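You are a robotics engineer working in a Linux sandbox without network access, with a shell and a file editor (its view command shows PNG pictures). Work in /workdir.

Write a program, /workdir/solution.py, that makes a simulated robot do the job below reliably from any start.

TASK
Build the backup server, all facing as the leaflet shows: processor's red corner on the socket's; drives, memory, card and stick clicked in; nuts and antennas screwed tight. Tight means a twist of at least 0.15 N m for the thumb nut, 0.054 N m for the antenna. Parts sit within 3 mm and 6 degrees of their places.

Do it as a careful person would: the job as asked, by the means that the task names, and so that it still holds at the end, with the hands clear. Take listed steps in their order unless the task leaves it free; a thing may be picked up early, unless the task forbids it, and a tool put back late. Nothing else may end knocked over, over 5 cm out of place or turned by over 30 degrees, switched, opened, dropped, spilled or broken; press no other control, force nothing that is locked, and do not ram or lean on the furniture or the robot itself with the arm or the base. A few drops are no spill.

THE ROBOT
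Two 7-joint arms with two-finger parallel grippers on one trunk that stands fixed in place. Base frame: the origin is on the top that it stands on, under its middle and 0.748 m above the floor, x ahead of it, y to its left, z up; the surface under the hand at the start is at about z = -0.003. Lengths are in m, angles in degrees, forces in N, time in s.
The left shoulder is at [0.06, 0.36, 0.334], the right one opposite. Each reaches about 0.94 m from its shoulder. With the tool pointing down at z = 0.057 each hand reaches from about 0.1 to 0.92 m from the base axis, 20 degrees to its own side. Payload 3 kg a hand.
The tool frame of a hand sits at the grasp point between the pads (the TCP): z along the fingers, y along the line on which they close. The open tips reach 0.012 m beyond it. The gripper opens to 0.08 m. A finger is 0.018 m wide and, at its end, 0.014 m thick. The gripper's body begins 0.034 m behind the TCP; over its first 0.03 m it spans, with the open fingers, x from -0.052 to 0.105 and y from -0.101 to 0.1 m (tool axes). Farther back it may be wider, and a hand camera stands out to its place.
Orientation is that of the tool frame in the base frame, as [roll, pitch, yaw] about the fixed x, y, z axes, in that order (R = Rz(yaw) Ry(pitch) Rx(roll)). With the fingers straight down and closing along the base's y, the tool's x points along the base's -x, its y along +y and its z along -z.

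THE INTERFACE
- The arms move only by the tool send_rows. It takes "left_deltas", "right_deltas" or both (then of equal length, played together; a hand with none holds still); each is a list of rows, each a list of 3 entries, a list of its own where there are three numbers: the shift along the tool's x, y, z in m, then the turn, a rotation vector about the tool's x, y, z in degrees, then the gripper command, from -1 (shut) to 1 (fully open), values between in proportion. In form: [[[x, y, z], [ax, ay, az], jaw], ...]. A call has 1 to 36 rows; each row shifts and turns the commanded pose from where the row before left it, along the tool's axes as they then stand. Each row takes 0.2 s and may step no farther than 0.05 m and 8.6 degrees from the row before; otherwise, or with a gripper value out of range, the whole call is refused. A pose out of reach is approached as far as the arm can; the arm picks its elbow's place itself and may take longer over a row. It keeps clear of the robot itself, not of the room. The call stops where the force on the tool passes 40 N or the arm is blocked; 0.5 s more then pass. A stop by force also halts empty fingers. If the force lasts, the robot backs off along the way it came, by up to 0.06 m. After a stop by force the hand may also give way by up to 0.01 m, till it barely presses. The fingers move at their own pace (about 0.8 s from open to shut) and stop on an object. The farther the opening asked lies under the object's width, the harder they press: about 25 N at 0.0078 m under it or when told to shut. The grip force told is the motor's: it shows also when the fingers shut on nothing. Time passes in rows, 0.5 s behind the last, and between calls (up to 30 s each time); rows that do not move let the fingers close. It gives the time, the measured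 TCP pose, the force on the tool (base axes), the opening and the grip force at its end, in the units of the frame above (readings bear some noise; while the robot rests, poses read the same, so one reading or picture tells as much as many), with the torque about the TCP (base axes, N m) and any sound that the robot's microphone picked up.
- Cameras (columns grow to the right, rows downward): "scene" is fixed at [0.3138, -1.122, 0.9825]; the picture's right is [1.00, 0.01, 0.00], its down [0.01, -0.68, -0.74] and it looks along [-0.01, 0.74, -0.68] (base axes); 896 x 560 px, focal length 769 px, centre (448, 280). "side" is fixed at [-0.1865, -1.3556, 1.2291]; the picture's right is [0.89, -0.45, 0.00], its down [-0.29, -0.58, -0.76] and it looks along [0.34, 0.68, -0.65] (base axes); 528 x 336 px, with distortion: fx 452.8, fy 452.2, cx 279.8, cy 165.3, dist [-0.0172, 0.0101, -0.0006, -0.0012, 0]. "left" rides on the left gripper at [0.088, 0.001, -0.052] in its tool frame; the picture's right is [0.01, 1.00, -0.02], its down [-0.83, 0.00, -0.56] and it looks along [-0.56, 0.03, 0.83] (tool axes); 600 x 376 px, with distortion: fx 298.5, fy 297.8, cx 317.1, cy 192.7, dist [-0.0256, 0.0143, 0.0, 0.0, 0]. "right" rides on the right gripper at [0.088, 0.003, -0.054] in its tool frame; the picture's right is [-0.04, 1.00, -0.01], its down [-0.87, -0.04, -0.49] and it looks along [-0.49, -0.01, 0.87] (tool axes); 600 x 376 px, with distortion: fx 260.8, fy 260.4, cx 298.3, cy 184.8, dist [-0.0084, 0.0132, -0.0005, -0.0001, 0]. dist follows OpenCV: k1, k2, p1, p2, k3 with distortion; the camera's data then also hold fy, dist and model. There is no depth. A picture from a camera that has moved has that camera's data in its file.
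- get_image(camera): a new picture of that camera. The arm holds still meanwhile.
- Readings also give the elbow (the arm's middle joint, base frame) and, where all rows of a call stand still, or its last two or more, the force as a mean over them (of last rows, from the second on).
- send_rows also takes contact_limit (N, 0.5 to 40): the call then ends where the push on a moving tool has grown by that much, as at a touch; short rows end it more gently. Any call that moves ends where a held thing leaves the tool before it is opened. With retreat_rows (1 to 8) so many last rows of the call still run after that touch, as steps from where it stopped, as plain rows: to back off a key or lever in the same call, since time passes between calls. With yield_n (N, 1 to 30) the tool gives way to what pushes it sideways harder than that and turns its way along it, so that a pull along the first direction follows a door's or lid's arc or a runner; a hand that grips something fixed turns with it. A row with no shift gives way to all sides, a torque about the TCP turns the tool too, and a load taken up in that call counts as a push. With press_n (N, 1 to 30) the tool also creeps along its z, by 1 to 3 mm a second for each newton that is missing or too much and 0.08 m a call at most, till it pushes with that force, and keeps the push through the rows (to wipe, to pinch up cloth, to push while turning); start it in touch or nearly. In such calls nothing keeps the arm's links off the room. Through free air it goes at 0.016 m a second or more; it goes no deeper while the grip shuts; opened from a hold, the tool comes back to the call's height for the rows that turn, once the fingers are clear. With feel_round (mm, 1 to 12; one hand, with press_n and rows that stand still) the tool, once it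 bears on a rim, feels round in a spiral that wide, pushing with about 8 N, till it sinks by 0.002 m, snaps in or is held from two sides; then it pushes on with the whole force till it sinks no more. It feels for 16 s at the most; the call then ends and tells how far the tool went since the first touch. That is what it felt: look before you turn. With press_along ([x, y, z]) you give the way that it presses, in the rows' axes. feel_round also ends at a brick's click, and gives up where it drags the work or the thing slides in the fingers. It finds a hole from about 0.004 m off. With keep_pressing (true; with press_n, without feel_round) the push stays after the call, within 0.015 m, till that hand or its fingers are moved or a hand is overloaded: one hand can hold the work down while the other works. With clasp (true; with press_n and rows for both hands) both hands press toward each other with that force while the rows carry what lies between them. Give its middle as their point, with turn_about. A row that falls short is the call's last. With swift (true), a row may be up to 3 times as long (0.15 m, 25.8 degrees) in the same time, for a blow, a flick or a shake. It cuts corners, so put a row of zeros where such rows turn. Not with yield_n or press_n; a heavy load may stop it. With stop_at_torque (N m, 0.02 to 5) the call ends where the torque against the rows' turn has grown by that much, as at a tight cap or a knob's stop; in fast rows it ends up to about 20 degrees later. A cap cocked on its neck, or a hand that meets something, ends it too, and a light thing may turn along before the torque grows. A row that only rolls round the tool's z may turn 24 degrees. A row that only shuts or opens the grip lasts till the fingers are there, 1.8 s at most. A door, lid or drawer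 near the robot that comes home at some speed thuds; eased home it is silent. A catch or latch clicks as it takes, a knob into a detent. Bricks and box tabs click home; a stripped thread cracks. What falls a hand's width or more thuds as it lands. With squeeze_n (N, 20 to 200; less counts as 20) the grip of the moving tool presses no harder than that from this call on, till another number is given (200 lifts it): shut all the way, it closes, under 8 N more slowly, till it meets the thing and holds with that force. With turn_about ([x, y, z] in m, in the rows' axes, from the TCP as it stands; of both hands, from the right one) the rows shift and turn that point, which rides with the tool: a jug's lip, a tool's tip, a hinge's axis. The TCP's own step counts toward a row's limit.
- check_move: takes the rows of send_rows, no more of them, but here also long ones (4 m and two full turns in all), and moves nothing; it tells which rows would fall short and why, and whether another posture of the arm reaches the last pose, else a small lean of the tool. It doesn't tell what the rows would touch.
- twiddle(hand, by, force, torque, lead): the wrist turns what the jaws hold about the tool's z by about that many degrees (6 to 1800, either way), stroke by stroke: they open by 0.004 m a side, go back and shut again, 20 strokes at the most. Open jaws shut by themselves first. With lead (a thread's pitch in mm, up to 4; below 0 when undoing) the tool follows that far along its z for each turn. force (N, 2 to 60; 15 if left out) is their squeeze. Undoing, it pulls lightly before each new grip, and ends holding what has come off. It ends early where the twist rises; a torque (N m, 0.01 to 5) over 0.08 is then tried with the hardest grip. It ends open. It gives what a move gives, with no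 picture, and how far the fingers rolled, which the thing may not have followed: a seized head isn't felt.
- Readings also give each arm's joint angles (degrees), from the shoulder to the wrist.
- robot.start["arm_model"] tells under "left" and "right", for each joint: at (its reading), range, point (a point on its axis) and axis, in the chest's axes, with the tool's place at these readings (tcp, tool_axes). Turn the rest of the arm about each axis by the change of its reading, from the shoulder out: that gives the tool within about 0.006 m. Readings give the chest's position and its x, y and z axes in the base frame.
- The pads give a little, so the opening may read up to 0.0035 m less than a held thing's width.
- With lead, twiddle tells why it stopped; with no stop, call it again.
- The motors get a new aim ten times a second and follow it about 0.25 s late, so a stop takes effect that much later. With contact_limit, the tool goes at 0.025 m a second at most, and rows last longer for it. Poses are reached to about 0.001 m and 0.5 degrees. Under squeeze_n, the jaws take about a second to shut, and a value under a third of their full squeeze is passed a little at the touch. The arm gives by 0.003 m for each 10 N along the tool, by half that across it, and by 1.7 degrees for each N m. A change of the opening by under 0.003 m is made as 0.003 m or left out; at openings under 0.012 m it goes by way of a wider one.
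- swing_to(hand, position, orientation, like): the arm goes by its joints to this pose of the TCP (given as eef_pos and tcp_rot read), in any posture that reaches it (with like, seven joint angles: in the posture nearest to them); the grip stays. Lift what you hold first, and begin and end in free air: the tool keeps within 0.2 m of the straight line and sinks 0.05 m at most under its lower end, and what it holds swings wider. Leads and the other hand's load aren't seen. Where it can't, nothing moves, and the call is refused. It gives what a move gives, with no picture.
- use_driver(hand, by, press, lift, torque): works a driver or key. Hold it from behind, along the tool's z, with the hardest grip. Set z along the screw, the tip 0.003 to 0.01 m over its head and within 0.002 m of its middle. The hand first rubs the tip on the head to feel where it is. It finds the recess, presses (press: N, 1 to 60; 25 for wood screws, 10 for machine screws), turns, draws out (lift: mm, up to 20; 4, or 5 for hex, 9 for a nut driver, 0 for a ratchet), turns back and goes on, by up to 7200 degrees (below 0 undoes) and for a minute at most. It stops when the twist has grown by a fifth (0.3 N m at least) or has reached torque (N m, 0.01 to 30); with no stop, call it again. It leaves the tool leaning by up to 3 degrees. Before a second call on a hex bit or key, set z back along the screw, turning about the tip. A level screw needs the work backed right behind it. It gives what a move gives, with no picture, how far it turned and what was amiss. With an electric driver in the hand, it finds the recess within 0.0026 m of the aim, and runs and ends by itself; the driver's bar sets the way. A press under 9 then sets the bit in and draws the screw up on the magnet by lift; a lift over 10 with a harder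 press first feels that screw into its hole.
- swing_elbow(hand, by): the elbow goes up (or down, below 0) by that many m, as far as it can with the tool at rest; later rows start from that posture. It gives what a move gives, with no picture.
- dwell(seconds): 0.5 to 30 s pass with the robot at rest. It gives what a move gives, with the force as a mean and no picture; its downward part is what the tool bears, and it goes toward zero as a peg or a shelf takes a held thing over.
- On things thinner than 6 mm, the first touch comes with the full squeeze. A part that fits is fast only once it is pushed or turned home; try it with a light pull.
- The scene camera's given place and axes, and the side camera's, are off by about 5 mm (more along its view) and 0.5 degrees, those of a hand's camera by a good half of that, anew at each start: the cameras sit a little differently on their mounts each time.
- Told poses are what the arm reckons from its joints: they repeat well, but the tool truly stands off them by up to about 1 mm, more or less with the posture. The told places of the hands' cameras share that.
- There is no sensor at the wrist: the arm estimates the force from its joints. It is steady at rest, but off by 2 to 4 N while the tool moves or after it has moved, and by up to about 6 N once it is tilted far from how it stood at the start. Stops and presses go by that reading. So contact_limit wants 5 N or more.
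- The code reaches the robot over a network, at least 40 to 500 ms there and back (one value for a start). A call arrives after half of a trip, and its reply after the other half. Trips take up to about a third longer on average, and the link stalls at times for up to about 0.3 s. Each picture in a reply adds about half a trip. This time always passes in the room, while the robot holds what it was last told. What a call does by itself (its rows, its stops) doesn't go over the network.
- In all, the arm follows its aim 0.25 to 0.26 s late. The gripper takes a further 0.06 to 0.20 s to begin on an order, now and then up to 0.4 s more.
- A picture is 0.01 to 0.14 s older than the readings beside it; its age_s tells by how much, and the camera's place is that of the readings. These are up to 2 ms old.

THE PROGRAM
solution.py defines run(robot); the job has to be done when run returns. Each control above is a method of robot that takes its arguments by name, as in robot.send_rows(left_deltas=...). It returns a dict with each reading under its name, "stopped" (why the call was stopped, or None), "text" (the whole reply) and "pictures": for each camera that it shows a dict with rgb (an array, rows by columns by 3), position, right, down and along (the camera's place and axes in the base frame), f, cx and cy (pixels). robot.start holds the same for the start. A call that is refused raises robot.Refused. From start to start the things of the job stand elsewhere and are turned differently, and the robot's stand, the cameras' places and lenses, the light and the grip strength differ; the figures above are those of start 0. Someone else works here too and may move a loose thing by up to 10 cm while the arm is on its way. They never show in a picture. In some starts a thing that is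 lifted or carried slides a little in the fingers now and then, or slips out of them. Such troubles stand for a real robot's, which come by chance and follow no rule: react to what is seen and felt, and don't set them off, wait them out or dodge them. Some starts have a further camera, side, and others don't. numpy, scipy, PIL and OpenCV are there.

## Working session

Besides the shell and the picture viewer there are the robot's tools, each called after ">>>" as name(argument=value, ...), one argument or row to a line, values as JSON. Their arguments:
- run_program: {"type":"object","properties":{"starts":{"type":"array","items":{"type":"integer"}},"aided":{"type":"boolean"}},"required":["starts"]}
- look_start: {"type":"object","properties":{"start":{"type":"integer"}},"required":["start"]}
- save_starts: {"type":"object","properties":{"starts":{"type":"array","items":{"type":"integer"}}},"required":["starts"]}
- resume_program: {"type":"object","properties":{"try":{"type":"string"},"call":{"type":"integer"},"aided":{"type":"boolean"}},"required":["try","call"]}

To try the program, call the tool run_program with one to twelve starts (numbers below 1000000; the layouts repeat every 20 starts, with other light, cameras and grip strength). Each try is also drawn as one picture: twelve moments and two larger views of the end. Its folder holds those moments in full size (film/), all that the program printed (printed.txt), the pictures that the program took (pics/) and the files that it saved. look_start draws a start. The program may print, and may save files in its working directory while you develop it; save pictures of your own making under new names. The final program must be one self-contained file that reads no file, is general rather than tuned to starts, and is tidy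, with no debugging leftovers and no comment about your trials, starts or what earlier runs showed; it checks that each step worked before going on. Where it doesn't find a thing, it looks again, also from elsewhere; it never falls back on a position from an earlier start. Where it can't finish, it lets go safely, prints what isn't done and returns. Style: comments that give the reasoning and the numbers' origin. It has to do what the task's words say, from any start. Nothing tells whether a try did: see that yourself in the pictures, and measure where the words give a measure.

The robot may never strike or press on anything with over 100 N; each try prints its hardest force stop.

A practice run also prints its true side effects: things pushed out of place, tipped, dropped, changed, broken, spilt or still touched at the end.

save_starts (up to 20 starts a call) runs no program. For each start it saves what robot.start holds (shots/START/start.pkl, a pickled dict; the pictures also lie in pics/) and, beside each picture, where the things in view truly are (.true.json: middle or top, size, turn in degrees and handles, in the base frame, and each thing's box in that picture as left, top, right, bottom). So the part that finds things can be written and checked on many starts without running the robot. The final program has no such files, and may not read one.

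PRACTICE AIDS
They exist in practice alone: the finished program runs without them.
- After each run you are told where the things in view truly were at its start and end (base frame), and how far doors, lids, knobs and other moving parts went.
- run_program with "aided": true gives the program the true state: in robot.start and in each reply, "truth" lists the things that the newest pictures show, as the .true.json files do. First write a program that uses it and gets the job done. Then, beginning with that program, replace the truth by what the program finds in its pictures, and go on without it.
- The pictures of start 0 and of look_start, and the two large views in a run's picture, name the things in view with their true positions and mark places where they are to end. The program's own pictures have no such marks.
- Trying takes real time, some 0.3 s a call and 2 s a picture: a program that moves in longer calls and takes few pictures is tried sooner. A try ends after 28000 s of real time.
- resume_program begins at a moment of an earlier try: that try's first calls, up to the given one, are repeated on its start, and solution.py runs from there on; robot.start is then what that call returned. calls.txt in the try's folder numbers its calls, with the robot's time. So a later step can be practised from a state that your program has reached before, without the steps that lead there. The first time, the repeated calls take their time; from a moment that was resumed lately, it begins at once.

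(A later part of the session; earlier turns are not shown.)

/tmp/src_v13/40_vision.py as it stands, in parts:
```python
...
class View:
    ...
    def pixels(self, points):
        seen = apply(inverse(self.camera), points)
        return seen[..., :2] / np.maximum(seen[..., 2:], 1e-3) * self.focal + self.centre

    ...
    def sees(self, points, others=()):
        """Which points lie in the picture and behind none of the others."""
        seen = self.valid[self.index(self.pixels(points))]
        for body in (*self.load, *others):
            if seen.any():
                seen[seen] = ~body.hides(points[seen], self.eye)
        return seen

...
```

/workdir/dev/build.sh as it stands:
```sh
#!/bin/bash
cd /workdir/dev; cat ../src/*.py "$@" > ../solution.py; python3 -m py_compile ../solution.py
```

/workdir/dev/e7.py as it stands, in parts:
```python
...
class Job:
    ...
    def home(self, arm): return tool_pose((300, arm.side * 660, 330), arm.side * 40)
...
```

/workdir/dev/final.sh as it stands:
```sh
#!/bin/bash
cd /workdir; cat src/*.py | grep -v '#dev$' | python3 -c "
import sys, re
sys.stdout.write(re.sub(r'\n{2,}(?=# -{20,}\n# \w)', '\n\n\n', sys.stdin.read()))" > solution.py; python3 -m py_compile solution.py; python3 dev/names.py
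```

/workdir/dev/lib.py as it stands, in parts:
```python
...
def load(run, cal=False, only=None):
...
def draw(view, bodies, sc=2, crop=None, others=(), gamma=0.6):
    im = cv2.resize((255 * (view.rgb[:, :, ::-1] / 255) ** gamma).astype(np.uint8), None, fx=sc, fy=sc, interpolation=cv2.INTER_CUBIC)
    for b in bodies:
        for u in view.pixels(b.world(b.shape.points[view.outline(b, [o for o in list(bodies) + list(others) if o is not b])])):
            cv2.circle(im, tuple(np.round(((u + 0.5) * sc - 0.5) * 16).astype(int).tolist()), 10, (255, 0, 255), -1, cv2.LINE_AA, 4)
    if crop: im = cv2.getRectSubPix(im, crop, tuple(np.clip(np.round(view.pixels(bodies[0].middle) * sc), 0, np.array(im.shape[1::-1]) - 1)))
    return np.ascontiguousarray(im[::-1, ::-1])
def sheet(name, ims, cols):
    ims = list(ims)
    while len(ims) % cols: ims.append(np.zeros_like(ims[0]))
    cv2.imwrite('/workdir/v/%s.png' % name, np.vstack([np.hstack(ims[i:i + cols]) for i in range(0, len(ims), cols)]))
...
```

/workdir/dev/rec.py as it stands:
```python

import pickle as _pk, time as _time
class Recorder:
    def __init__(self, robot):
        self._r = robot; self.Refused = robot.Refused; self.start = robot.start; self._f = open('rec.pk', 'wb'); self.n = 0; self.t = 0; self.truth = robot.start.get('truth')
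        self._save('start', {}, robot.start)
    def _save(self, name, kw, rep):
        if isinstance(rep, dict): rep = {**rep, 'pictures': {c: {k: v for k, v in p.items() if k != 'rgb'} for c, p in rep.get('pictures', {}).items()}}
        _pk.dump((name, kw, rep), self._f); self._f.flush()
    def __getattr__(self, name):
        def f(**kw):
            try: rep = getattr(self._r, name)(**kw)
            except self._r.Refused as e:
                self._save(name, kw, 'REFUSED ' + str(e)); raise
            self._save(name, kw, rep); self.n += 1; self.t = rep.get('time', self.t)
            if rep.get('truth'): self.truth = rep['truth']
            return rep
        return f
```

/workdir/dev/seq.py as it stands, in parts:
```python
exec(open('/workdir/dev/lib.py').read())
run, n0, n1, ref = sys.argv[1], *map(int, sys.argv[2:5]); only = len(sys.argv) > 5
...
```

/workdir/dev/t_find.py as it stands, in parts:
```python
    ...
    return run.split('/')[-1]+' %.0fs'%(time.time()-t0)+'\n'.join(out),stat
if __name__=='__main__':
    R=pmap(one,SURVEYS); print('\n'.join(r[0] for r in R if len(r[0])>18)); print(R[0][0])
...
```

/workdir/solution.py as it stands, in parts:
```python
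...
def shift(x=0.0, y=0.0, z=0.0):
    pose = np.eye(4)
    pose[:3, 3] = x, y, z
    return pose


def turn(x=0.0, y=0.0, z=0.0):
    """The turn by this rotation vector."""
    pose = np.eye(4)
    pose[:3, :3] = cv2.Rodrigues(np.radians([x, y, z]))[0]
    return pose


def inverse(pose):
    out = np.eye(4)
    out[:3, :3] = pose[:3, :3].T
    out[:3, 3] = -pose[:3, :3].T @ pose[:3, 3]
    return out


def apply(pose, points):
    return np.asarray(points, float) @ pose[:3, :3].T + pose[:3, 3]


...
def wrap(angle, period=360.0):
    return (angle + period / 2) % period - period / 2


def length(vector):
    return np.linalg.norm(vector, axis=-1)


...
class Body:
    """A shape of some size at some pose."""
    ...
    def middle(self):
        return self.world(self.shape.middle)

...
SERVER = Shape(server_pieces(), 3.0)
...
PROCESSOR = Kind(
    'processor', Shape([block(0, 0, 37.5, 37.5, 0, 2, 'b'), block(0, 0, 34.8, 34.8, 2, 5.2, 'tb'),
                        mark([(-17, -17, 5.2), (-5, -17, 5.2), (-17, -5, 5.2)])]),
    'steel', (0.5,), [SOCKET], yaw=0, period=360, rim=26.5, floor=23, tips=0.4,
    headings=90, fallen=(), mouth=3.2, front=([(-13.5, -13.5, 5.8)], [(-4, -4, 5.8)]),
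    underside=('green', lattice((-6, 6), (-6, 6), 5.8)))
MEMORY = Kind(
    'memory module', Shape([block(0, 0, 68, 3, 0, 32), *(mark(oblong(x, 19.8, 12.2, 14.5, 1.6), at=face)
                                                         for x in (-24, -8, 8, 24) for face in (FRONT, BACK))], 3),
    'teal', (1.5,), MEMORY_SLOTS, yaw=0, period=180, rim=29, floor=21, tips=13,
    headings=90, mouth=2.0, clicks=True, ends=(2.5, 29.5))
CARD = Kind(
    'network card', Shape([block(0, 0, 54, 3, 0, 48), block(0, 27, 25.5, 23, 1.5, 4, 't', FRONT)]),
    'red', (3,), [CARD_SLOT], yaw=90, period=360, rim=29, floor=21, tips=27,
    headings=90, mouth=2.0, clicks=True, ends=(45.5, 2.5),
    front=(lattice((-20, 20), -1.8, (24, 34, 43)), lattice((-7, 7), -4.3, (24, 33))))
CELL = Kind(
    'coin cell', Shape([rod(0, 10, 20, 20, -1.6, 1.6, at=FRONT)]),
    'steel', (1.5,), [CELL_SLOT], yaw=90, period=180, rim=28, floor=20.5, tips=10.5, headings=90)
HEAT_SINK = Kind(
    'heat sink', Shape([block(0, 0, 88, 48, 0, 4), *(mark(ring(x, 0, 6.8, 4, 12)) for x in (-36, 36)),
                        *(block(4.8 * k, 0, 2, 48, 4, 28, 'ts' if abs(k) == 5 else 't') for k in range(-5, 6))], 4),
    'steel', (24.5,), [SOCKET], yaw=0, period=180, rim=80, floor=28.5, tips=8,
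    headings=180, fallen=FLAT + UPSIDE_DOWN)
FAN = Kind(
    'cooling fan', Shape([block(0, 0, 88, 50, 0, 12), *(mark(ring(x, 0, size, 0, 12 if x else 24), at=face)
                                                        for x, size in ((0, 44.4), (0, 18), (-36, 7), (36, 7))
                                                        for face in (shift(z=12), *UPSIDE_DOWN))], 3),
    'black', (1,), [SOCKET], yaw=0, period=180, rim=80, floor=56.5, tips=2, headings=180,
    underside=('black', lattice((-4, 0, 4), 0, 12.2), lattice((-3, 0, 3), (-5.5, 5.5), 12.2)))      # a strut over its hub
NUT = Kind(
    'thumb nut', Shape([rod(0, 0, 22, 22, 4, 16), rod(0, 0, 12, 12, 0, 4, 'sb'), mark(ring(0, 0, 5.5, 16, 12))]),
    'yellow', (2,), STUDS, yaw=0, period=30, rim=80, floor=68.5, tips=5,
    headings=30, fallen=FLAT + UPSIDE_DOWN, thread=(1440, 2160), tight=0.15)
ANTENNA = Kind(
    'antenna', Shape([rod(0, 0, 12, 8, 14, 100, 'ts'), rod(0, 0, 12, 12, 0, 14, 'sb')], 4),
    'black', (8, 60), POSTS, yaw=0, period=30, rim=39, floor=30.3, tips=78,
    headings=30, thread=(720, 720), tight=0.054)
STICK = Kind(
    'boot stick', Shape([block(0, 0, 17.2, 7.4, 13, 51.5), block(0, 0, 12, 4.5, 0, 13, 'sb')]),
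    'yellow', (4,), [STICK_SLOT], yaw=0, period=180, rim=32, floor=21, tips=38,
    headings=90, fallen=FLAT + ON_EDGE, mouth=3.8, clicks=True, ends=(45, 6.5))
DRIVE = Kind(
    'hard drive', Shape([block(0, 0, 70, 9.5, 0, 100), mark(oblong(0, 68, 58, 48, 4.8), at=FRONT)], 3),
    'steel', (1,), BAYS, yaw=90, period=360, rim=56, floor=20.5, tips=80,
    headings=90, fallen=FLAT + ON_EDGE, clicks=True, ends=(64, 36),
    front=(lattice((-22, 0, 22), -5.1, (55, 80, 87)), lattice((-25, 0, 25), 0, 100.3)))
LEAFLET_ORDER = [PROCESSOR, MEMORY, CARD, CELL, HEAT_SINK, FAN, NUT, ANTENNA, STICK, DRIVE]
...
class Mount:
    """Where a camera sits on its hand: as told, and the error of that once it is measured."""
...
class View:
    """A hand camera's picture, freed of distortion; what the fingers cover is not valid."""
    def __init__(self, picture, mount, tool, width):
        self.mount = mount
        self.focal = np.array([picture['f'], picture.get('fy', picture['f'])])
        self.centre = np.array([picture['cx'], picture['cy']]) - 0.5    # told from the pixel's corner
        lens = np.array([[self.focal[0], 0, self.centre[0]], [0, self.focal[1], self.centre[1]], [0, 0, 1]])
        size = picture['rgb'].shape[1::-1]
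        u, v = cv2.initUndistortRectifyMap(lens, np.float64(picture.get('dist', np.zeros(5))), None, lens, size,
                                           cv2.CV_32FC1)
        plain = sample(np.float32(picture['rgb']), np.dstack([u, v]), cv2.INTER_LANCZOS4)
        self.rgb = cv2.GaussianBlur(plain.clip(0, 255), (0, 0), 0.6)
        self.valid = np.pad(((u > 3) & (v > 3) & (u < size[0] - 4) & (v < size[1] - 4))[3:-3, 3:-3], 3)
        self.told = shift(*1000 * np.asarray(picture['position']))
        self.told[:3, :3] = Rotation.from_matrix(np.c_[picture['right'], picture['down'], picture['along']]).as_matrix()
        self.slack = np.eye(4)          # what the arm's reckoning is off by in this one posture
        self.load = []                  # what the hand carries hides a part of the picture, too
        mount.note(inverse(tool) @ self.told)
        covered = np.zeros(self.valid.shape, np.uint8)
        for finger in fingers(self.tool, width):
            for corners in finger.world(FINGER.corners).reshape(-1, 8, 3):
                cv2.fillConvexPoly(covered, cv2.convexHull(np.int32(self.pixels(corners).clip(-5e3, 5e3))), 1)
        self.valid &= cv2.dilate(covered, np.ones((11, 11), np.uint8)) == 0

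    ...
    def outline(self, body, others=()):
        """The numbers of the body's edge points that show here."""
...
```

```bash
cd /workdir && cp solution.py /tmp/final_v13.py && cat > dev/endcheck.py <<'E'
# usage: endcheck.py RUN < lines "start sx sy sz yaw drive_z | code x y z yaw, ..."
exec(open('/workdir/dev/lib.py').read())
import json
K = dict(p=PROCESSOR, h=HEAT_SINK, f=FAN, d=DRIVE, m=MEMORY, n=CARD, b=STICK, t=NUT, a=ANTENNA, c=CELL)
def view_of(f):
    p = json.load(open(f[:-3] + 'json')); p['rgb'] = cv2.imread(f)[:, :, ::-1]
    cam = shift(*1000 * np.array(p['position'])); cam[:3, :3] = Rotation.from_matrix(np.c_[p['right'], p['down'], p['along']]).as_matrix()
    s = json.load(open(os.path.dirname(f) + '/000_' + f.split('_')[-1][:-3] + 'json'))
    m = shift(88, 2, -53); m[:3, :3] = turn(y=180)[:3, :3].T @ Rotation.from_matrix(np.c_[s['right'], s['down'], s['along']]).as_matrix()
    return View(p, Mount(), cam @ inverse(m), 75)
if __name__ == '__main__':
  ims = []
  for l in sys.stdin:
    head, rest = l.split('|'); st, x, y, z, yaw = map(float, head.split())
    items = [(K[w.split()[0]], *map(float, w.split()[1:])) for w in rest.split(',')]
    from scipy.optimize import least_squares
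    def offs(q):
        B = shift(*q[:3]) @ turn(z=q[3]); out = []
        for k, *p in items:
            o = [apply(inverse(B), p[:3]) - np.r_[pl, k.floor + k.shape.middle[2]] * q[4] - (k is CARD) * np.array([1.25, 0, 0]) for pl in k.places]; i = int(np.argmin(length(o))); out.append((o[i], k, i))
        return out
    q = least_squares(lambda q: np.r_[np.concatenate([o[0] for o in offs(q) if o[1].clicks or o[1] is ANTENNA]), q[0] - x, q[1] - y, q[2] + 40 * q[4] - z], [x, y, z - 40, yaw, 1]).x
    O = offs(q); worst = max(O, key=lambda o: length(o[0])); miss = [(k, i) for k in LEAFLET_ORDER for i in range(len(k.places)) if not any(o[1] is k and o[2] == i for o in O)]
    print(int(st), 'worst %.1f mm' % length(worst[0]), worst[1].name, 'turn %d' % max(abs(wrap(p[3] - yaw, k.period)) for k, *p in items if not k.tight), 'unlisted', [k.name for k, i in miss])
    B = shift(*q[:3]) @ turn(z=q[3]); home = {(k, i): Body(k.shape, B @ shift(*np.r_[pl, k.floor] * q[4]) @ turn(z=k.yaw), q[4]) for k in LEAFLET_ORDER for i, pl in enumerate(k.places)}
    files = sorted(glob.glob('/workdir/runs/%s_start%d/pics/*.png' % (sys.argv[1], st)), key=lambda p: -int(p.split('/')[-1].split('_')[0]))[:14]
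    V = [view_of(f) for f in files]
    for key in miss:
        b = home[key]; oth = [o for o in home.values() if o is not b] + [Body(SERVER, B, q[4])]
        j = max(range(len(V)), key=lambda j: len(V[j].outline(b, oth)) / length(V[j].eye - b.middle) * .9 ** j)
        im = draw(V[j], [b], 2 if key[0] is not ANTENNA else 1, (200, 200), oth); cv2.putText(im, '%d %s -%d' % (st, key[0].name, j), (3, 14), 0, .45, (0, 255, 255)); ims.append(im)
  sheet('a', ims, 6)
E
python3 dev/endcheck.py 045 <<'E'
230 291 -73 41 -32|p 198 -60 25 -32,h 197 -60 43 -31,f 196 -60 63 -32,d 319 -95 73 -32,d 344 -110 73 -32,d 369 -125 73 -32,d 394 -141 73 -32,m 247 21 38 -32,m 230 -6 38 -31,n 303 -31 45 -31,b 322 -173 48 -32,t 230 -79 79,a 360 -32 82,t 166 -40 77,a 431 -76 82
231 279 -94 33 -26|c 248 -131 24 -26,h 195 -91 35 -26,f 193 -91 53 153,d 306 -112 62 -26,d 329 -123 62 -26,d 353 -135 62 -26,d 376 -146 62 -27,m 231 -15 30 154,m 219 -40 30 153,n 286 -56 37 -27,b 315 -181 40 -26,t 225 -105 67,a 337 -52 70,t 164 -75 66,a 404 -85 70
232 324 99 41 18|c 329 45 32 -162,p 254 37 26 18,h 254 37 43 -162,f 254 36 64 -162,d 359 106 73 18,d 386 115 73 18,d 414 124 73 18,d 441 133 73 18,m 225 126 38 18,m 235 96 38 18,n 301 135 46 19,b 420 59 48 -162,t 289 49 78,a 337 178 82,t 219 26 78
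233 316 -134 40 -147|c 299 -84 30 33,p 367 -57 25 -147,h 367 -57 42 -147,f 368 -56 62 -148,d 285 -149 71 -147,d 260 -165 71 -147,d 236 -180 71 -147,d 212 -196 71 -147,m 417 -135 37 33,m 401 -109 37 33,n 347 -163 44 -148,b 214 -119 47 32,t 337 -77 77,a 323 -213 80,t 399 -37 76
234 233 -118 38 95|c 282 -125 29 -85,p 274 -194 24 95,h 275 -194 40 -85,f 275 -195 59 -85,d 227 -5 68 94,d 234 -85 68 95,d 232 -59 68 95,d 229 -32 68 95,m 188 -202 35 95,m 217 -200 35 95,n 196 -132 43 95,b 290 -40 45 95,t 271 -160 73,a 165 -89 76,t 277 -229 72
235 303 14 33 173|p 387 39 19 173,h 387 39 35 -7,f 389 40 55 -7,d 271 21 63 173,d 243 25 63 173,d 216 28 63 173,d 189 31 63 173,m 377 -48 30 -7,m 381 -19 30 -7,n 309 -27 38 174,b 237 86 40 -7,t 353 43 69,a 260 -48 72,t 422 35 68,a 183 -39 72
236 268 -36 30 -12|c 247 -81 21 168,p 184 -53 16 -12,h 184 -54 32 168,f 182 -54 51 167,d 299 -47 59 -12,d 325 -53 59 -12,d 351 -58 59 -12,d 378 -64 59 -13,m 201 31 27 -12,m 195 3 27 -12,n 266 4 35 -13,b 326 -113 37 168,t 217 -60 65,a 316 20 68,t 149 -46 63
237 343 -133 36 8|p 270 -178 22 8,h 269 -178 38 -172,f 269 -179 57 -172,d 376 -132 65 8,d 402 -129 65 8,d 429 -125 65 8,d 455 -122 65 8,m 258 -93 33 8,m 261 -121 33 8,n 328 -97 40 8,b 423 -186 42 8,t 303 -173 71,a 368 -64 74,t 235 -182 70,a 444 -54 74
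238 334 -63 31 -177|p 413 -24 17 -177,h 413 -24 33 -177,f 413 -24 53 -178,d 300 -61 61 -177,d 273 -62 61 -177,d 246 -63 61 -177,d 219 -64 61 -177,m 417 -111 28 3,m 415 -82 28 2,n 346 -101 36 -177,b 257 -2 38 3,t 448 -23 66,a 302 -131 70,t 378 -26 66,a 224 -134 70
239 312 -112 35 -68|c 262 -119 26 -68,p 250 -49 21 -68,h 250 -50 37 -68,f 249 -49 57 -68,d 321 -144 65 -68,d 331 -170 65 -68,d 341 -195 65 -68,d 351 -220 65 -69,m 331 -17 32 -68,m 304 -28 32 -68,n 345 -88 40 -68,b 279 -204 41 112,t 237 -16 70,a 415 -193 74,t 262 -82 71
E
```

```text
230 worst 2.1 mm cooling fan turn 1 unlisted ['coin cell']
231 worst 1.7 mm cooling fan turn 1 unlisted ['processor']
232 worst 1.6 mm coin cell turn 1 unlisted ['antenna']
233 worst 1.5 mm cooling fan turn 1 unlisted ['antenna']
234 worst 1.4 mm thumb nut turn 1 unlisted ['antenna']
235 worst 1.7 mm cooling fan turn 1 unlisted ['coin cell']
236 worst 1.9 mm thumb nut turn 1 unlisted ['antenna']
237 worst 1.2 mm cooling fan turn 0 unlisted ['coin cell']
238 worst 1.1 mm thumb nut turn 1 unlisted ['coin cell']
239 worst 1.0 mm thumb nut turn 1 unlisted ['antenna']
```

View /workdir/v/a.png

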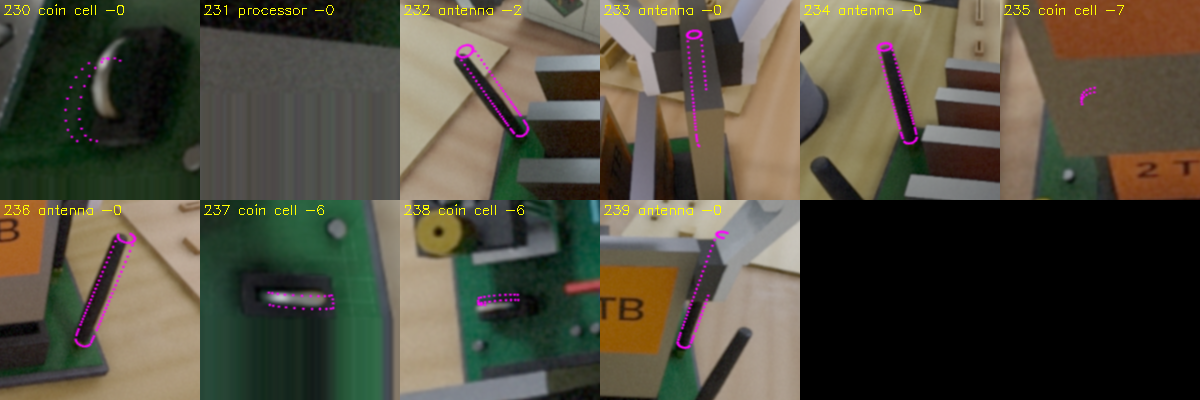

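```bash
cd /workdir && cat > /tmp/e2.py <<'E'
__name__ = 'x'
exec(open('/workdir/dev/endcheck.py').read())
ims = []
for st, (x, y, z, yaw, S), k, i, sl in ((231, (279, -96, 33, -26, .94), PROCESSOR, 0, slice(36, 48)), (233, (316, -134, 40, -147, 1.03), ANTENNA, 1, slice(-22, None)), (235, (303, 14, 33, 173, .98), CELL, 0, slice(-22, None))):
    B = shift(x, y, z - 40 * S) @ turn(z=yaw); b = Body(k.shape, B @ shift(*np.r_[k.places[i], k.floor] * S) @ turn(z=k.yaw), S)
    files = sorted(glob.glob('/workdir/runs/045_start%d/pics/*.png' % st), key=lambda p: int(p.split('/')[-1].split('_')[0]))[sl]
    V = [(view_of(f), f) for f in files]; V = [(v, f) for v, f in V if v.sees(b.middle[None])[0]][-6:]
    row = []
    for v, f in V:
        im = cv2.resize((255 * (v.rgb[:, :, ::-1] / 255) ** .6).astype(np.uint8), None, fx=1.5, fy=1.5); im = np.ascontiguousarray(cv2.getRectSubPix(im, (200, 200), tuple(v.pixels(b.middle) * 1.5))[::-1, ::-1])
        cv2.putText(im, '%d %s' % (st, f.split('/')[-1][:-4]), (3, 14), 0, .45, (0, 255, 255)); row.append(im)
    ims += row + [np.zeros((200, 200, 3), np.uint8)] * (6 - len(row))
sheet('a', ims, 6)
E
python3 /tmp/e2.py
```

```text
(no output)
```

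View /workdir/v/a.png

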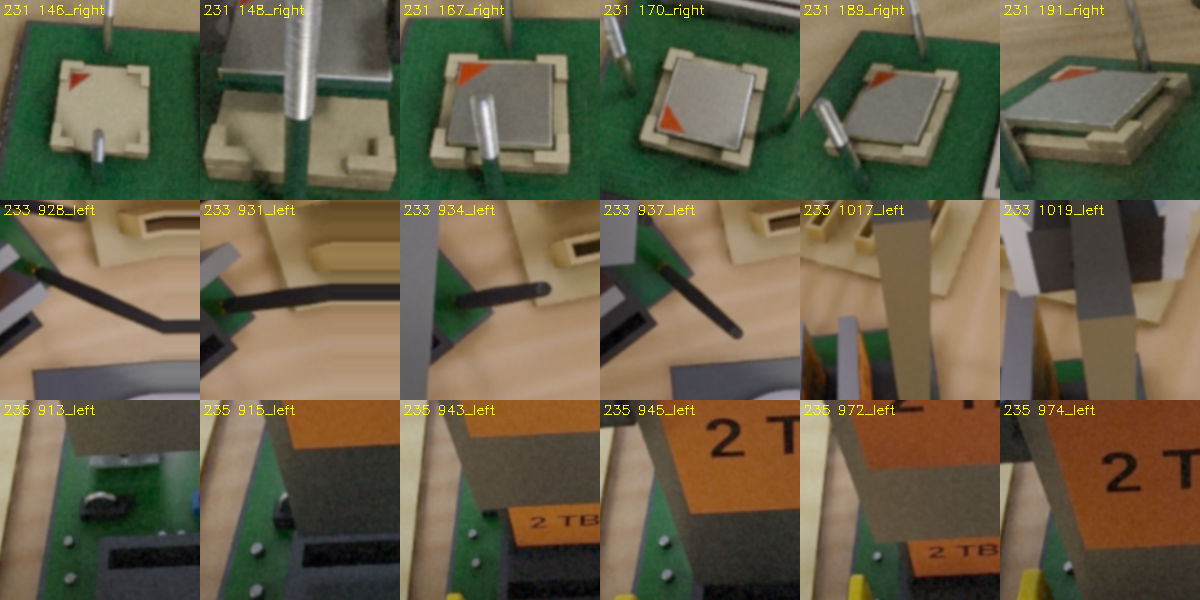

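```bash
cd /workdir
bash dev/build.sh rec.py log.py
```

```text
(no output)
```

>>> run_program(
  starts=[258,259,245,251,253,242,244,246,249,256],
  aided=true,
)

```text
start 258: the program ran to its end; ended at 1842 s after 887 calls; force stops 0; side effects: none; picture: runs/046_start258/film.png
truly, at the start (base frame, m): backup server middle [0.333, -0.064, 0.031], turned -178.0 degrees; processor middle [0.323, 0.163, 0.011], turned -161.0 degrees; heat sink middle [0.381, 0.297, 0.013], turned -90.0 degrees; cooling fan middle [0.469, 0.298, 0.005], turned -90.0 degrees; hard drive middle [0.243, -0.333, 0.048], turned 1.0 degrees; hard drive middle [0.308, -0.323, 0.048], turned 1.0 degrees; hard drive middle [0.357, -0.323, 0.048], turned 0.0 degrees; hard drive middle [0.383, -0.335, 0.048], turned -5.0 degrees; memory module middle [0.241, 0.277, 0.015], turned 96.0 degrees; memory module middle [0.294, 0.31, 0.015], turned 93.0 degrees; network card middle [0.263, -0.445, 0.023], turned -180.0 degrees; boot stick middle [0.344, -0.444, 0.025], turned 113.0 degrees; thumb nut middle [0.461, 0.156, 0.007], turned 138.0 degrees; antenna middle [0.476, -0.308, 0.048], turned -85.0 degrees; thumb nut middle [0.402, 0.11, 0.0], turned 59.0 degrees; antenna middle [0.479, -0.419, 0.048], turned -180.0 degrees
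truly, at the end (base frame, m): backup server middle [0.333, -0.062, 0.031], turned -176.0 degrees; processor middle [0.411, -0.022, 0.017], turned -176.0 degrees; heat sink middle [0.411, -0.022, 0.033], turned -177.0 degrees; cooling fan middle [0.412, -0.021, 0.052], turned -177.0 degrees; hard drive middle [0.3, -0.06, 0.061], turned -177.0 degrees; hard drive middle [0.272, -0.062, 0.061], turned -176.0 degrees; hard drive middle [0.245, -0.064, 0.061], turned -176.0 degrees; hard drive middle [0.218, -0.065, 0.061], turned -177.0 degrees; memory module middle [0.417, -0.11, 0.028], turned 4.0 degrees; memory module middle [0.415, -0.081, 0.028], turned 4.0 degrees; network card middle [0.346, -0.1, 0.036], turned -177.0 degrees; boot stick middle [0.255, -0.003, 0.038], turned 4.0 degrees; thumb nut middle [0.446, -0.02, 0.065], turned 50.0 degrees; antenna middle [0.302, -0.13, 0.07], turned 157.0 degrees; thumb nut middle [0.376, -0.024, 0.066], turned -114.0 degrees; antenna middle [0.224, -0.135, 0.07], turned 92.0 degrees
The server is built.

start 259: the program ran to its end; ended at 2335 s after 1308 calls; force stops 4, the hardest at 40 N; side effects: none; picture: runs/046_start259/film.png
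truly, at the start (base frame, m): backup server middle [0.312, -0.113, 0.035], turned -68.0 degrees; coin cell middle [0.243, 0.174, 0.013], turned -10.0 degrees; processor middle [0.324, 0.142, 0.015], turned 5.0 degrees; heat sink middle [0.386, 0.275, 0.017], turned -88.0 degrees; cooling fan middle [0.474, 0.279, 0.009], turned -88.0 degrees; hard drive middle [0.265, -0.356, 0.052], turned -5.0 degrees; hard drive middle [0.333, -0.348, 0.052], turned 2.0 degrees; hard drive middle [0.382, -0.346, 0.052], turned 2.0 degrees; hard drive middle [0.43, -0.344, 0.052], turned 2.0 degrees; memory module middle [0.246, 0.267, 0.019], turned 99.0 degrees; memory module middle [0.292, 0.26, 0.019], turned 93.0 degrees; network card middle [0.292, -0.471, 0.027], turned -178.0 degrees; boot stick middle [0.363, -0.45, 0.029], turned -97.0 degrees; thumb nut middle [0.544, 0.149, 0.005], turned -96.0 degrees; antenna middle [0.519, -0.329, 0.052], turned -63.0 degrees; thumb nut middle [0.498, 0.118, 0.011], turned 179.0 degrees
truly, at the end (base frame, m): backup server middle [0.312, -0.114, 0.035], turned -68.0 degrees; coin cell middle [0.263, -0.121, 0.026], turned -68.0 degrees; processor middle [0.249, -0.052, 0.021], turned -68.0 degrees; heat sink middle [0.249, -0.052, 0.037], turned -68.0 degrees; cooling fan middle [0.248, -0.051, 0.056], turned -68.0 degrees; hard drive middle [0.351, -0.222, 0.065], turned -68.0 degrees; hard drive middle [0.341, -0.197, 0.065], turned -68.0 degrees; hard drive middle [0.331, -0.172, 0.065], turned -68.0 degrees; hard drive middle [0.321, -0.146, 0.065], turned -68.0 degrees; memory module middle [0.331, -0.019, 0.032], turned -68.0 degrees; memory module middle [0.304, -0.03, 0.032], turned -68.0 degrees; network card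 middle [0.344, -0.09, 0.04], turned -68.0 degrees; boot stick middle [0.28, -0.207, 0.042], turned -67.0 degrees; thumb nut middle [0.236, -0.019, 0.069], turned 79.0 degrees; antenna middle [0.416, -0.194, 0.074], turned -165.0 degrees; thumb nut middle [0.262, -0.084, 0.071], turned 106.0 degrees
memory module: stopped in row 19 (right hand): the held thing left the tool; the commanded pose is now the measured one
thumb nut: no hand gets it to its seat
boot stick: stopped in row 12 (right hand): the held thing left the tool; the commanded pose is now the measured one
boot stick: the fingers do not get round it
boot stick: no hand gets it to its seat
boot stick: no hand gets it to its seat
The server is built.

start 245: the program ran to its end; ended at 1787 s after 912 calls; force stops 0; side effects: none; picture: runs/046_start245/film.png
truly, at the start (base frame, m): backup server middle [0.335, -0.01, 0.028], turned 175.0 degrees; coin cell middle [0.266, 0.206, 0.007], turned -15.0 degrees; processor middle [0.307, 0.156, 0.009], turned -165.0 degrees; heat sink middle [0.385, 0.274, 0.011], turned -97.0 degrees; cooling fan middle [0.468, 0.265, 0.003], turned -97.0 degrees; hard drive middle [0.217, -0.336, 0.044], turned -4.0 degrees; hard drive middle [0.263, -0.339, 0.044], turned -4.0 degrees; hard drive middle [0.309, -0.342, 0.044], turned -4.0 degrees; hard drive middle [0.356, -0.345, 0.044], turned -4.0 degrees; memory module middle [0.25, 0.308, 0.013], turned 83.0 degrees; memory module middle [0.296, 0.299, 0.013], turned 91.0 degrees; network card middle [0.212, -0.452, 0.02], turned 176.0 degrees; boot stick middle [0.295, -0.439, 0.022], turned 76.0 degrees; thumb nut middle [0.362, 0.142, 0.005], turned 144.0 degrees; antenna middle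 [0.446, -0.35, 0.044], turned 127.0 degrees; thumb nut middle [0.385, 0.109, 0.005], turned -51.0 degrees
truly, at the end (base frame, m): backup server middle [0.329, -0.012, 0.028], turned 174.0 degrees; coin cell middle [0.345, 0.034, 0.019], turned -5.0 degrees; processor middle [0.409, 0.014, 0.014], turned 174.0 degrees; heat sink middle [0.409, 0.014, 0.03], turned -6.0 degrees; cooling fan middle [0.41, 0.014, 0.048], turned -6.0 degrees; hard drive middle [0.298, -0.005, 0.057], turned 174.0 degrees; hard drive middle [0.272, -0.002, 0.057], turned 175.0 degrees; hard drive middle [0.246, 0.0, 0.057], turned 174.0 degrees; hard drive middle [0.22, 0.003, 0.057], turned 174.0 degrees; memory module middle [0.401, -0.07, 0.026], turned -6.0 degrees; memory module middle [0.404, -0.042, 0.025], turned -5.0 degrees; network card middle [0.335, -0.05, 0.033], turned 175.0 degrees; boot stick middle [0.265, 0.056, 0.035], turned -6.0 degrees; thumb nut middle [0.376, 0.017, 0.062], turned 106.0 degrees; antenna middle [0.215, -0.064, 0.065], turned -29.0 degrees; thumb nut middle [0.443, 0.01, 0.061], turned -77.0 degrees
thumb nut: it was moved
The server is built.

start 251: the program ran to its end; ended at 2346 s after 1327 calls; force stops 0; side effects: none; picture: runs/046_start251/film.png
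truly, at the start (base frame, m): backup server middle [0.279, -0.097, 0.033], turned -26.0 degrees; processor middle [0.221, 0.136, 0.014], turned -163.0 degrees; heat sink middle [0.262, 0.269, 0.016], turned -80.0 degrees; cooling fan middle [0.345, 0.283, 0.008], turned -80.0 degrees; hard drive middle [0.203, -0.362, 0.049], turned 3.0 degrees; hard drive middle [0.244, -0.362, 0.049], turned 7.0 degrees; hard drive middle [0.317, -0.35, 0.049], turned 6.0 degrees; hard drive middle [0.384, -0.341, 0.049], turned 10.0 degrees; memory module middle [0.119, 0.245, 0.018], turned 88.0 degrees; memory module middle [0.198, 0.261, 0.018], turned 103.0 degrees; network card middle [0.24, -0.476, 0.025], turned -174.0 degrees; boot stick middle [0.314, -0.457, 0.027], turned -84.0 degrees; thumb nut middle [0.28, 0.148, 0.01], turned -75.0 degrees; antenna middle [0.418, -0.359, 0.049], turned 155.0 degrees; thumb nut middle [0.291, 0.109, 0.01], turned 148.0 degrees; antenna middle [0.443, -0.431, 0.049], turned -174.0 degrees
truly, at the end (base frame, m): backup server middle [0.278, -0.095, 0.033], turned -26.0 degrees; processor middle [0.194, -0.091, 0.019], turned -26.0 degrees; heat sink middle [0.193, -0.092, 0.035], turned -26.0 degrees; cooling fan middle [0.194, -0.092, 0.053], turned 154.0 degrees; hard drive middle [0.305, -0.113, 0.062], turned -26.0 degrees; hard drive middle [0.328, -0.124, 0.062], turned -26.0 degrees; hard drive middle [0.352, -0.136, 0.062], turned -26.0 degrees; hard drive middle [0.375, -0.147, 0.062], turned -26.0 degrees; memory module middle [0.231, -0.016, 0.031], turned 154.0 degrees; memory module middle [0.218, -0.041, 0.03], turned 154.0 degrees; network card middle [0.285, -0.057, 0.037], turned -27.0 degrees; boot stick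 middle [0.314, -0.182, 0.039], turned -26.0 degrees; thumb nut middle [0.224, -0.106, 0.067], turned -145.0 degrees; antenna middle [0.336, -0.053, 0.07], turned -36.0 degrees; thumb nut middle [0.163, -0.076, 0.066], turned -139.0 degrees; antenna middle [0.403, -0.086, 0.07], turned 51.0 degrees
processor: stopped in row 25 (right hand): the held thing left the tool; the commanded pose is now the measured one
processor: stopped in row 14 (left hand): the held thing left the tool; the commanded pose is now the measured one
processor: stopped in row 36 (left hand): the held thing left the tool; the commanded pose is now the measured one
processor: stopped in row 21 (left hand): the held thing left the tool; the commanded pose is now the measured one
The server is built.

start 253: the program ran to its end; ended at 1833 s after 1014 calls; force stops 0; side effects: none; picture: runs/046_start253/film.png
truly, at the start (base frame, m): backup server middle [0.317, -0.136, 0.04], turned -148.0 degrees; coin cell middle [0.207, 0.142, 0.017], turned -2.0 degrees; processor middle [0.295, 0.099, 0.019], turned -168.0 degrees; heat sink middle [0.332, 0.247, 0.021], turned -80.0 degrees; cooling fan middle [0.422, 0.264, 0.013], turned -80.0 degrees; hard drive middle [0.288, -0.38, 0.058], turned 7.0 degrees; hard drive middle [0.339, -0.374, 0.058], turned 7.0 degrees; hard drive middle [0.389, -0.368, 0.058], turned 7.0 degrees; hard drive middle [0.457, -0.358, 0.058], turned 7.0 degrees; memory module middle [0.208, 0.231, 0.023], turned 100.0 degrees; memory module middle [0.232, 0.239, 0.023], turned 90.0 degrees; network card middle [0.305, -0.506, 0.031], turned -173.0 degrees; boot stick middle [0.364, -0.519, 0.033], turned -70.0 degrees; thumb nut middle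 [0.422, 0.093, 0.015], turned 9.0 degrees; antenna middle [0.518, -0.364, 0.058], turned -173.0 degrees; thumb nut middle [0.463, 0.15, 0.015], turned -8.0 degrees
truly, at the end (base frame, m): backup server middle [0.316, -0.135, 0.04], turned -148.0 degrees; coin cell middle [0.299, -0.085, 0.03], turned 32.0 degrees; processor middle [0.368, -0.058, 0.025], turned -148.0 degrees; heat sink middle [0.368, -0.058, 0.042], turned -148.0 degrees; cooling fan middle [0.369, -0.057, 0.062], turned -148.0 degrees; hard drive middle [0.284, -0.15, 0.071], turned -147.0 degrees; hard drive middle [0.26, -0.165, 0.071], turned -148.0 degrees; hard drive middle [0.236, -0.18, 0.071], turned -148.0 degrees; hard drive middle [0.212, -0.196, 0.071], turned -148.0 degrees; memory module middle [0.417, -0.136, 0.037], turned 32.0 degrees; memory module middle [0.401, -0.11, 0.037], turned 32.0 degrees; network card middle [0.347, -0.164, 0.045], turned -148.0 degrees; boot stick middle [0.215, -0.119, 0.047], turned 32.0 degrees; thumb nut middle [0.337, -0.078, 0.077], turned -150.0 degrees; antenna middle [0.322, -0.213, 0.08], turned -9.0 degrees; thumb nut middle [0.399, -0.039, 0.076], turned 4.0 degrees
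coin cell: it is not home
The server is built.

start 242: the program ran to its end; ended at 1887 s after 1132 calls; force stops 0; side effects: none; picture: runs/046_start242/film.png
truly, at the start (base frame, m): backup server middle [0.259, 0.059, 0.037], turned 0.0 degrees; coin cell middle [0.286, 0.266, 0.015], turned 3.0 degrees; processor middle [0.337, 0.231, 0.017], turned 1.0 degrees; heat sink middle [0.398, 0.361, 0.019], turned -89.0 degrees; cooling fan middle [0.484, 0.362, 0.012], turned -89.0 degrees; hard drive middle [0.237, -0.266, 0.054], turned -2.0 degrees; hard drive middle [0.285, -0.268, 0.054], turned -2.0 degrees; hard drive middle [0.333, -0.269, 0.054], turned -2.0 degrees; hard drive middle [0.381, -0.271, 0.054], turned -2.0 degrees; memory module middle [0.284, 0.373, 0.021], turned 87.0 degrees; memory module middle [0.329, 0.365, 0.021], turned 90.0 degrees; network card middle [0.236, -0.386, 0.029], turned 178.0 degrees; boot stick middle [0.321, -0.385, 0.031], turned 72.0 degrees; thumb nut middle [0.41, 0.219, 0.014], turned -160.0 degrees; antenna middle [0.428, -0.282, 0.054], turned 101.0 degrees; thumb nut middle [0.475, 0.151, 0.006], turned -122.0 degrees
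truly, at the end (base frame, m): backup server middle [0.258, 0.058, 0.037], turned 1.0 degrees; coin cell middle [0.248, 0.01, 0.028], turned 2.0 degrees; processor middle [0.18, 0.021, 0.023], turned 1.0 degrees; heat sink middle [0.179, 0.021, 0.039], turned -178.0 degrees; cooling fan middle [0.179, 0.021, 0.058], turned -179.0 degrees; hard drive middle [0.371, 0.056, 0.066], turned 1.0 degrees; hard drive middle [0.291, 0.055, 0.066], turned 1.0 degrees; hard drive middle [0.318, 0.055, 0.066], turned 1.0 degrees; hard drive middle [0.344, 0.056, 0.066], turned 1.0 degrees; memory module middle [0.177, 0.108, 0.035], turned 2.0 degrees; memory module middle [0.178, 0.079, 0.034], turned 1.0 degrees; network card middle [0.247, 0.096, 0.041], turned 1.0 degrees; boot stick middle [0.332, -0.004, 0.043], turned -179.0 degrees; thumb nut middle [0.214, 0.022, 0.072], turned 110.0 degrees; antenna middle [0.291, 0.124, 0.075], turned 97.0 degrees; thumb nut middle [0.145, 0.021, 0.071], turned -60.0 degrees
The server is built.

start 244: the program ran to its end; ended at 2104 s after 1169 calls; force stops 0; side effects: none; picture: runs/046_start244/film.png
truly, at the start (base frame, m): backup server middle [0.305, -0.003, 0.037], turned -120.0 degrees; processor middle [0.295, 0.237, 0.018], turned 8.0 degrees; heat sink middle [0.353, 0.362, 0.02], turned -89.0 degrees; cooling fan middle [0.437, 0.363, 0.013], turned -89.0 degrees; hard drive middle [0.243, -0.258, 0.054], turned 0.0 degrees; hard drive middle [0.289, -0.258, 0.054], turned 0.0 degrees; hard drive middle [0.319, -0.263, 0.054], turned -3.0 degrees; hard drive middle [0.361, -0.263, 0.054], turned 14.0 degrees; memory module middle [0.243, 0.353, 0.022], turned 85.0 degrees; memory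 module middle [0.302, 0.366, 0.022], turned 98.0 degrees; network card middle [0.247, -0.374, 0.029], turned -180.0 degrees; boot stick middle [0.32, -0.383, 0.031], turned 80.0 degrees; thumb nut middle [0.342, 0.243, 0.015], turned 17.0 degrees; antenna middle [0.448, -0.286, 0.054], turned -17.0 degrees; thumb nut middle [0.451, 0.231, 0.015], turned -147.0 degrees; antenna middle [0.453, -0.35, 0.054], turned -180.0 degrees
truly, at the end (base frame, m): backup server middle [0.306, -0.004, 0.037], turned -120.0 degrees; coin cell middle [0.272, 0.029, 0.029], turned 60.0 degrees; processor middle [0.315, 0.079, 0.024], turned -120.0 degrees; heat sink middle [0.316, 0.08, 0.039], turned -120.0 degrees; cooling fan middle [0.316, 0.081, 0.057], turned -121.0 degrees; hard drive middle [0.247, -0.097, 0.066], turned -120.0 degrees; hard drive middle [0.261, -0.074, 0.066], turned -120.0 degrees; hard drive middle [0.274, -0.052, 0.066], turned -120.0 degrees; hard drive middle [0.287, -0.029, 0.066], turned -120.0 degrees; memory module middle [0.388, 0.038, 0.034], turned 60.0 degrees; memory module middle [0.364, 0.052, 0.034], turned 60.0 degrees; network card middle [0.343, -0.014, 0.042], turned -121.0 degrees; boot stick middle [0.218, -0.034, 0.044], turned 60.0 degrees; thumb nut middle [0.299, 0.051, 0.071], turned 0.0 degrees; antenna middle [0.344, -0.065, 0.074], turned -146.0 degrees; thumb nut middle [0.333, 0.109, 0.07], turned -78.0 degrees
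memory module: stopped in row 4 (right hand): the held thing left the tool; the commanded pose is now the measured one
cooling fan: it was moved
thumb nut: stopped in row 25 (left hand): the held thing left the tool; the commanded pose is now the measured one
boot stick: stopped in row 25 (left hand): the held thing left the tool; the commanded pose is now the measured one
boot stick: no hand gets it to its seat
The server is built.

start 246: the program ran to its end; ended at 2398 s after 1581 calls; force stops 0; side effects: none; picture: runs/046_start246/film.png
truly, at the start (base frame, m): backup server middle [0.297, 0.071, 0.04], turned 152.0 degrees; coin cell middle [0.235, 0.314, 0.017], turned -14.0 degrees; processor middle [0.31, 0.268, 0.018], turned -11.0 degrees; heat sink middle [0.391, 0.401, 0.021], turned -95.0 degrees; cooling fan middle [0.483, 0.393, 0.012], turned -95.0 degrees; hard drive middle [0.22, -0.206, 0.058], turned -2.0 degrees; hard drive middle [0.254, -0.209, 0.058], turned -5.0 degrees; hard drive middle [0.288, -0.21, 0.058], turned -6.0 degrees; hard drive middle [0.378, -0.204, 0.058], turned -6.0 degrees; memory module middle [0.259, 0.419, 0.023], turned 85.0 degrees; memory module middle [0.291, 0.418, 0.023], turned 87.0 degrees; network card middle [0.194, -0.332, 0.031], turned 175.0 degrees; boot stick middle [0.25, -0.336, 0.033], turned 82.0 degrees; thumb nut middle [0.35, 0.224, 0.015], turned -136.0 degrees; antenna middle [0.431, -0.235, 0.058], turned -85.0 degrees; thumb nut middle [0.44, 0.226, 0.015], turned 21.0 degrees
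truly, at the end (base frame, m): backup server middle [0.297, 0.071, 0.04], turned 153.0 degrees; coin cell middle [0.331, 0.111, 0.03], turned 151.0 degrees; processor middle [0.389, 0.065, 0.024], turned 153.0 degrees; heat sink middle [0.39, 0.065, 0.042], turned -27.0 degrees; cooling fan middle [0.39, 0.065, 0.062], turned -28.0 degrees; hard drive middle [0.191, 0.13, 0.071], turned 152.0 degrees; hard drive middle [0.216, 0.117, 0.072], turned 153.0 degrees; hard drive middle [0.287, -0.208, 0.058], turned -9.0 degrees; hard drive middle [0.378, -0.204, 0.058], turned -6.0 degrees; memory module middle [0.347, -0.017, 0.036], turned -27.0 degrees; memory module middle [0.361, 0.01, 0.036], turned -27.0 degrees; network card middle [0.288, 0.029, 0.045], turned 152.0 degrees; boot stick middle [0.254, -0.313, 0.016], turned -95.0 degrees; thumb nut middle [0.356, 0.082, 0.077], turned -140.0 degrees; antenna middle [0.159, 0.063, 0.08], turned 86.0 degrees; thumb nut middle [0.422, 0.048, 0.076], turned 146.0 degrees
coin cell: the fingers do not get round it
boot stick: the hand fell short
boot stick: the hand fell short
boot stick: the hand fell short
boot stick: there is no place to set it down
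boot stick: the hand fell short
boot stick: the hand fell short
boot stick: the hand fell short
boot stick: the hand fell short
boot stick: the hand fell short
boot stick: the hand fell short
boot stick: the hand fell short
boot stick: the hand fell short
boot stick: the hand fell short
boot stick: the hand fell short
boot stick: the hand fell short
boot stick: the hand fell short
boot stick: the hand fell short
boot stick: the hand fell short
While leaving off: there is no place to set it down
hard drive: the hand fell short
hard drive: there is no place to set it down
hard drive: there is no place to set it down
hard drive: there is no place to set it down
hard drive: there is no place to set it down
hard drive: there is no place to set it down
hard drive: there is no place to set it down
hard drive: there is no place to set it down
hard drive: there is no place to set it down
hard drive: there is no place to set it down
hard drive: there is no place to set it down
hard drive: there is no place to set it down
hard drive: there is no place to set it down
hard drive: there is no place to set it down
hard drive: there is no place to set it down
hard drive: there is no place to set it down
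hard drive: there is no place to set it down
hard drive: there is no place to set it down
While leaving off: there is no place to set it down
hard drive: the hand fell short
hard drive: there is no place to set it down
hard drive: there is no place to set it down
hard drive: there is no place to set it down
hard drive: there is no place to set it down
hard drive: there is no place to set it down
hard drive: there is no place to set it down
hard drive: there is no place to set it down
hard drive: there is no place to set it down
hard drive: there is no place to set it down
hard drive: there is no place to set it down
hard drive: there is no place to set it down
hard drive: there is no place to set it down
hard drive: there is no place to set it down
hard drive: there is no place to set it down
hard drive: there is no place to set it down
hard drive: there is no place to set it down
hard drive: there is no place to set it down
While leaving off: there is no place to set it down
Not done: hard drive, hard drive, hard drive, boot stick

start 249: the program ran to its end; ended at 1657 s after 1023 calls; force stops 0; side effects: none; picture: runs/046_start249/film.png
truly, at the start (base frame, m): backup server middle [0.26, 0.057, 0.036], turned 13.0 degrees; coin cell middle [0.265, 0.309, 0.013], turned -7.0 degrees; processor middle [0.332, 0.26, 0.015], turned -179.0 degrees; heat sink middle [0.41, 0.391, 0.017], turned -97.0 degrees; cooling fan middle [0.502, 0.38, 0.009], turned -97.0 degrees; hard drive middle [0.207, -0.196, 0.055], turned -6.0 degrees; hard drive middle [0.244, -0.19, 0.055], turned -7.0 degrees; hard drive middle [0.331, -0.209, 0.055], turned -8.0 degrees; hard drive middle [0.362, -0.213, 0.055], turned -6.0 degrees; memory module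 middle [0.283, 0.391, 0.019], turned 84.0 degrees; memory module middle [0.347, 0.396, 0.019], turned 99.0 degrees; network card middle [0.196, -0.324, 0.028], turned 174.0 degrees; boot stick middle [0.245, -0.321, 0.03], turned 99.0 degrees; thumb nut middle [0.454, 0.243, 0.011], turned -92.0 degrees; antenna middle [0.419, -0.246, 0.055], turned 29.0 degrees; thumb nut middle [0.483, 0.197, 0.011], turned -178.0 degrees
truly, at the end (base frame, m): backup server middle [0.259, 0.059, 0.036], turned 12.0 degrees; coin cell middle [0.258, 0.006, 0.027], turned 13.0 degrees; processor middle [0.183, 0.005, 0.021], turned 12.0 degrees; heat sink middle [0.183, 0.005, 0.038], turned -168.0 degrees; cooling fan middle [0.182, 0.003, 0.059], turned -168.0 degrees; hard drive middle [0.379, 0.081, 0.068], turned 12.0 degrees; hard drive middle [0.351, 0.075, 0.068], turned 12.0 degrees; hard drive middle [0.294, 0.063, 0.068], turned 12.0 degrees; hard drive middle [0.322, 0.069, 0.068], turned 12.0 degrees; memory module middle [0.163, 0.095, 0.033], turned 12.0 degrees; memory module middle [0.17, 0.065, 0.033], turned -167.0 degrees; network card middle [0.239, 0.097, 0.041], turned 13.0 degrees; boot stick middle [0.35, 0.009, 0.043], turned 12.0 degrees; thumb nut middle [0.219, 0.012, 0.074], turned 76.0 degrees; antenna middle [0.28, 0.136, 0.077], turned -124.0 degrees; thumb nut middle [0.147, -0.004, 0.073], turned 37.0 degrees
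The server is built.

start 256: the program ran to its end; ended at 1558 s after 929 calls; force stops 0; side effects: none; picture: runs/046_start256/film.png
truly, at the start (base frame, m): backup server middle [0.268, -0.037, 0.03], turned -12.0 degrees; coin cell middle [0.286, 0.222, 0.009], turned -173.0 degrees; processor middle [0.325, 0.184, 0.01], turned -5.0 degrees; heat sink middle [0.398, 0.307, 0.012], turned -95.0 degrees; cooling fan middle [0.484, 0.3, 0.005], turned -95.0 degrees; hard drive middle [0.224, -0.301, 0.047], turned -5.0 degrees; hard drive middle [0.272, -0.304, 0.047], turned -5.0 degrees; hard drive middle [0.301, -0.299, 0.047], turned -7.0 degrees; hard drive middle [0.352, -0.293, 0.047], turned -2.0 degrees; memory module middle [0.258, 0.333, 0.014], turned 72.0 degrees; memory module middle [0.343, 0.312, 0.014], turned 82.0 degrees; network card middle [0.217, -0.42, 0.022], turned 175.0 degrees; boot stick middle [0.304, -0.421, 0.024], turned 90.0 degrees; thumb nut middle [0.39, 0.147, 0.007], turned -104.0 degrees; antenna middle [0.415, -0.33, 0.047], turned -77.0 degrees; thumb nut middle [0.501, 0.171, 0.007], turned 66.0 degrees
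truly, at the end (base frame, m): backup server middle [0.268, -0.035, 0.03], turned -12.0 degrees; coin cell middle [0.247, -0.079, 0.021], turned 169.0 degrees; processor middle [0.183, -0.052, 0.016], turned -12.0 degrees; heat sink middle [0.184, -0.053, 0.032], turned 168.0 degrees; cooling fan middle [0.184, -0.052, 0.051], turned 168.0 degrees; hard drive middle [0.299, -0.045, 0.059], turned -12.0 degrees; hard drive middle [0.325, -0.051, 0.059], turned -12.0 degrees; hard drive middle [0.351, -0.056, 0.059], turned -12.0 degrees; hard drive middle [0.377, -0.062, 0.059], turned -12.0 degrees; memory module middle [0.201, 0.032, 0.027], turned -12.0 degrees; memory module middle [0.195, 0.004, 0.027], turned -12.0 degrees; network card middle [0.266, 0.005, 0.034], turned -12.0 degrees; boot stick middle [0.326, -0.112, 0.036], turned 169.0 degrees; thumb nut middle [0.217, -0.059, 0.064], turned -153.0 degrees; antenna middle [0.315, 0.022, 0.068], turned 148.0 degrees; thumb nut middle [0.149, -0.045, 0.064], turned -148.0 degrees
The server is built.
```

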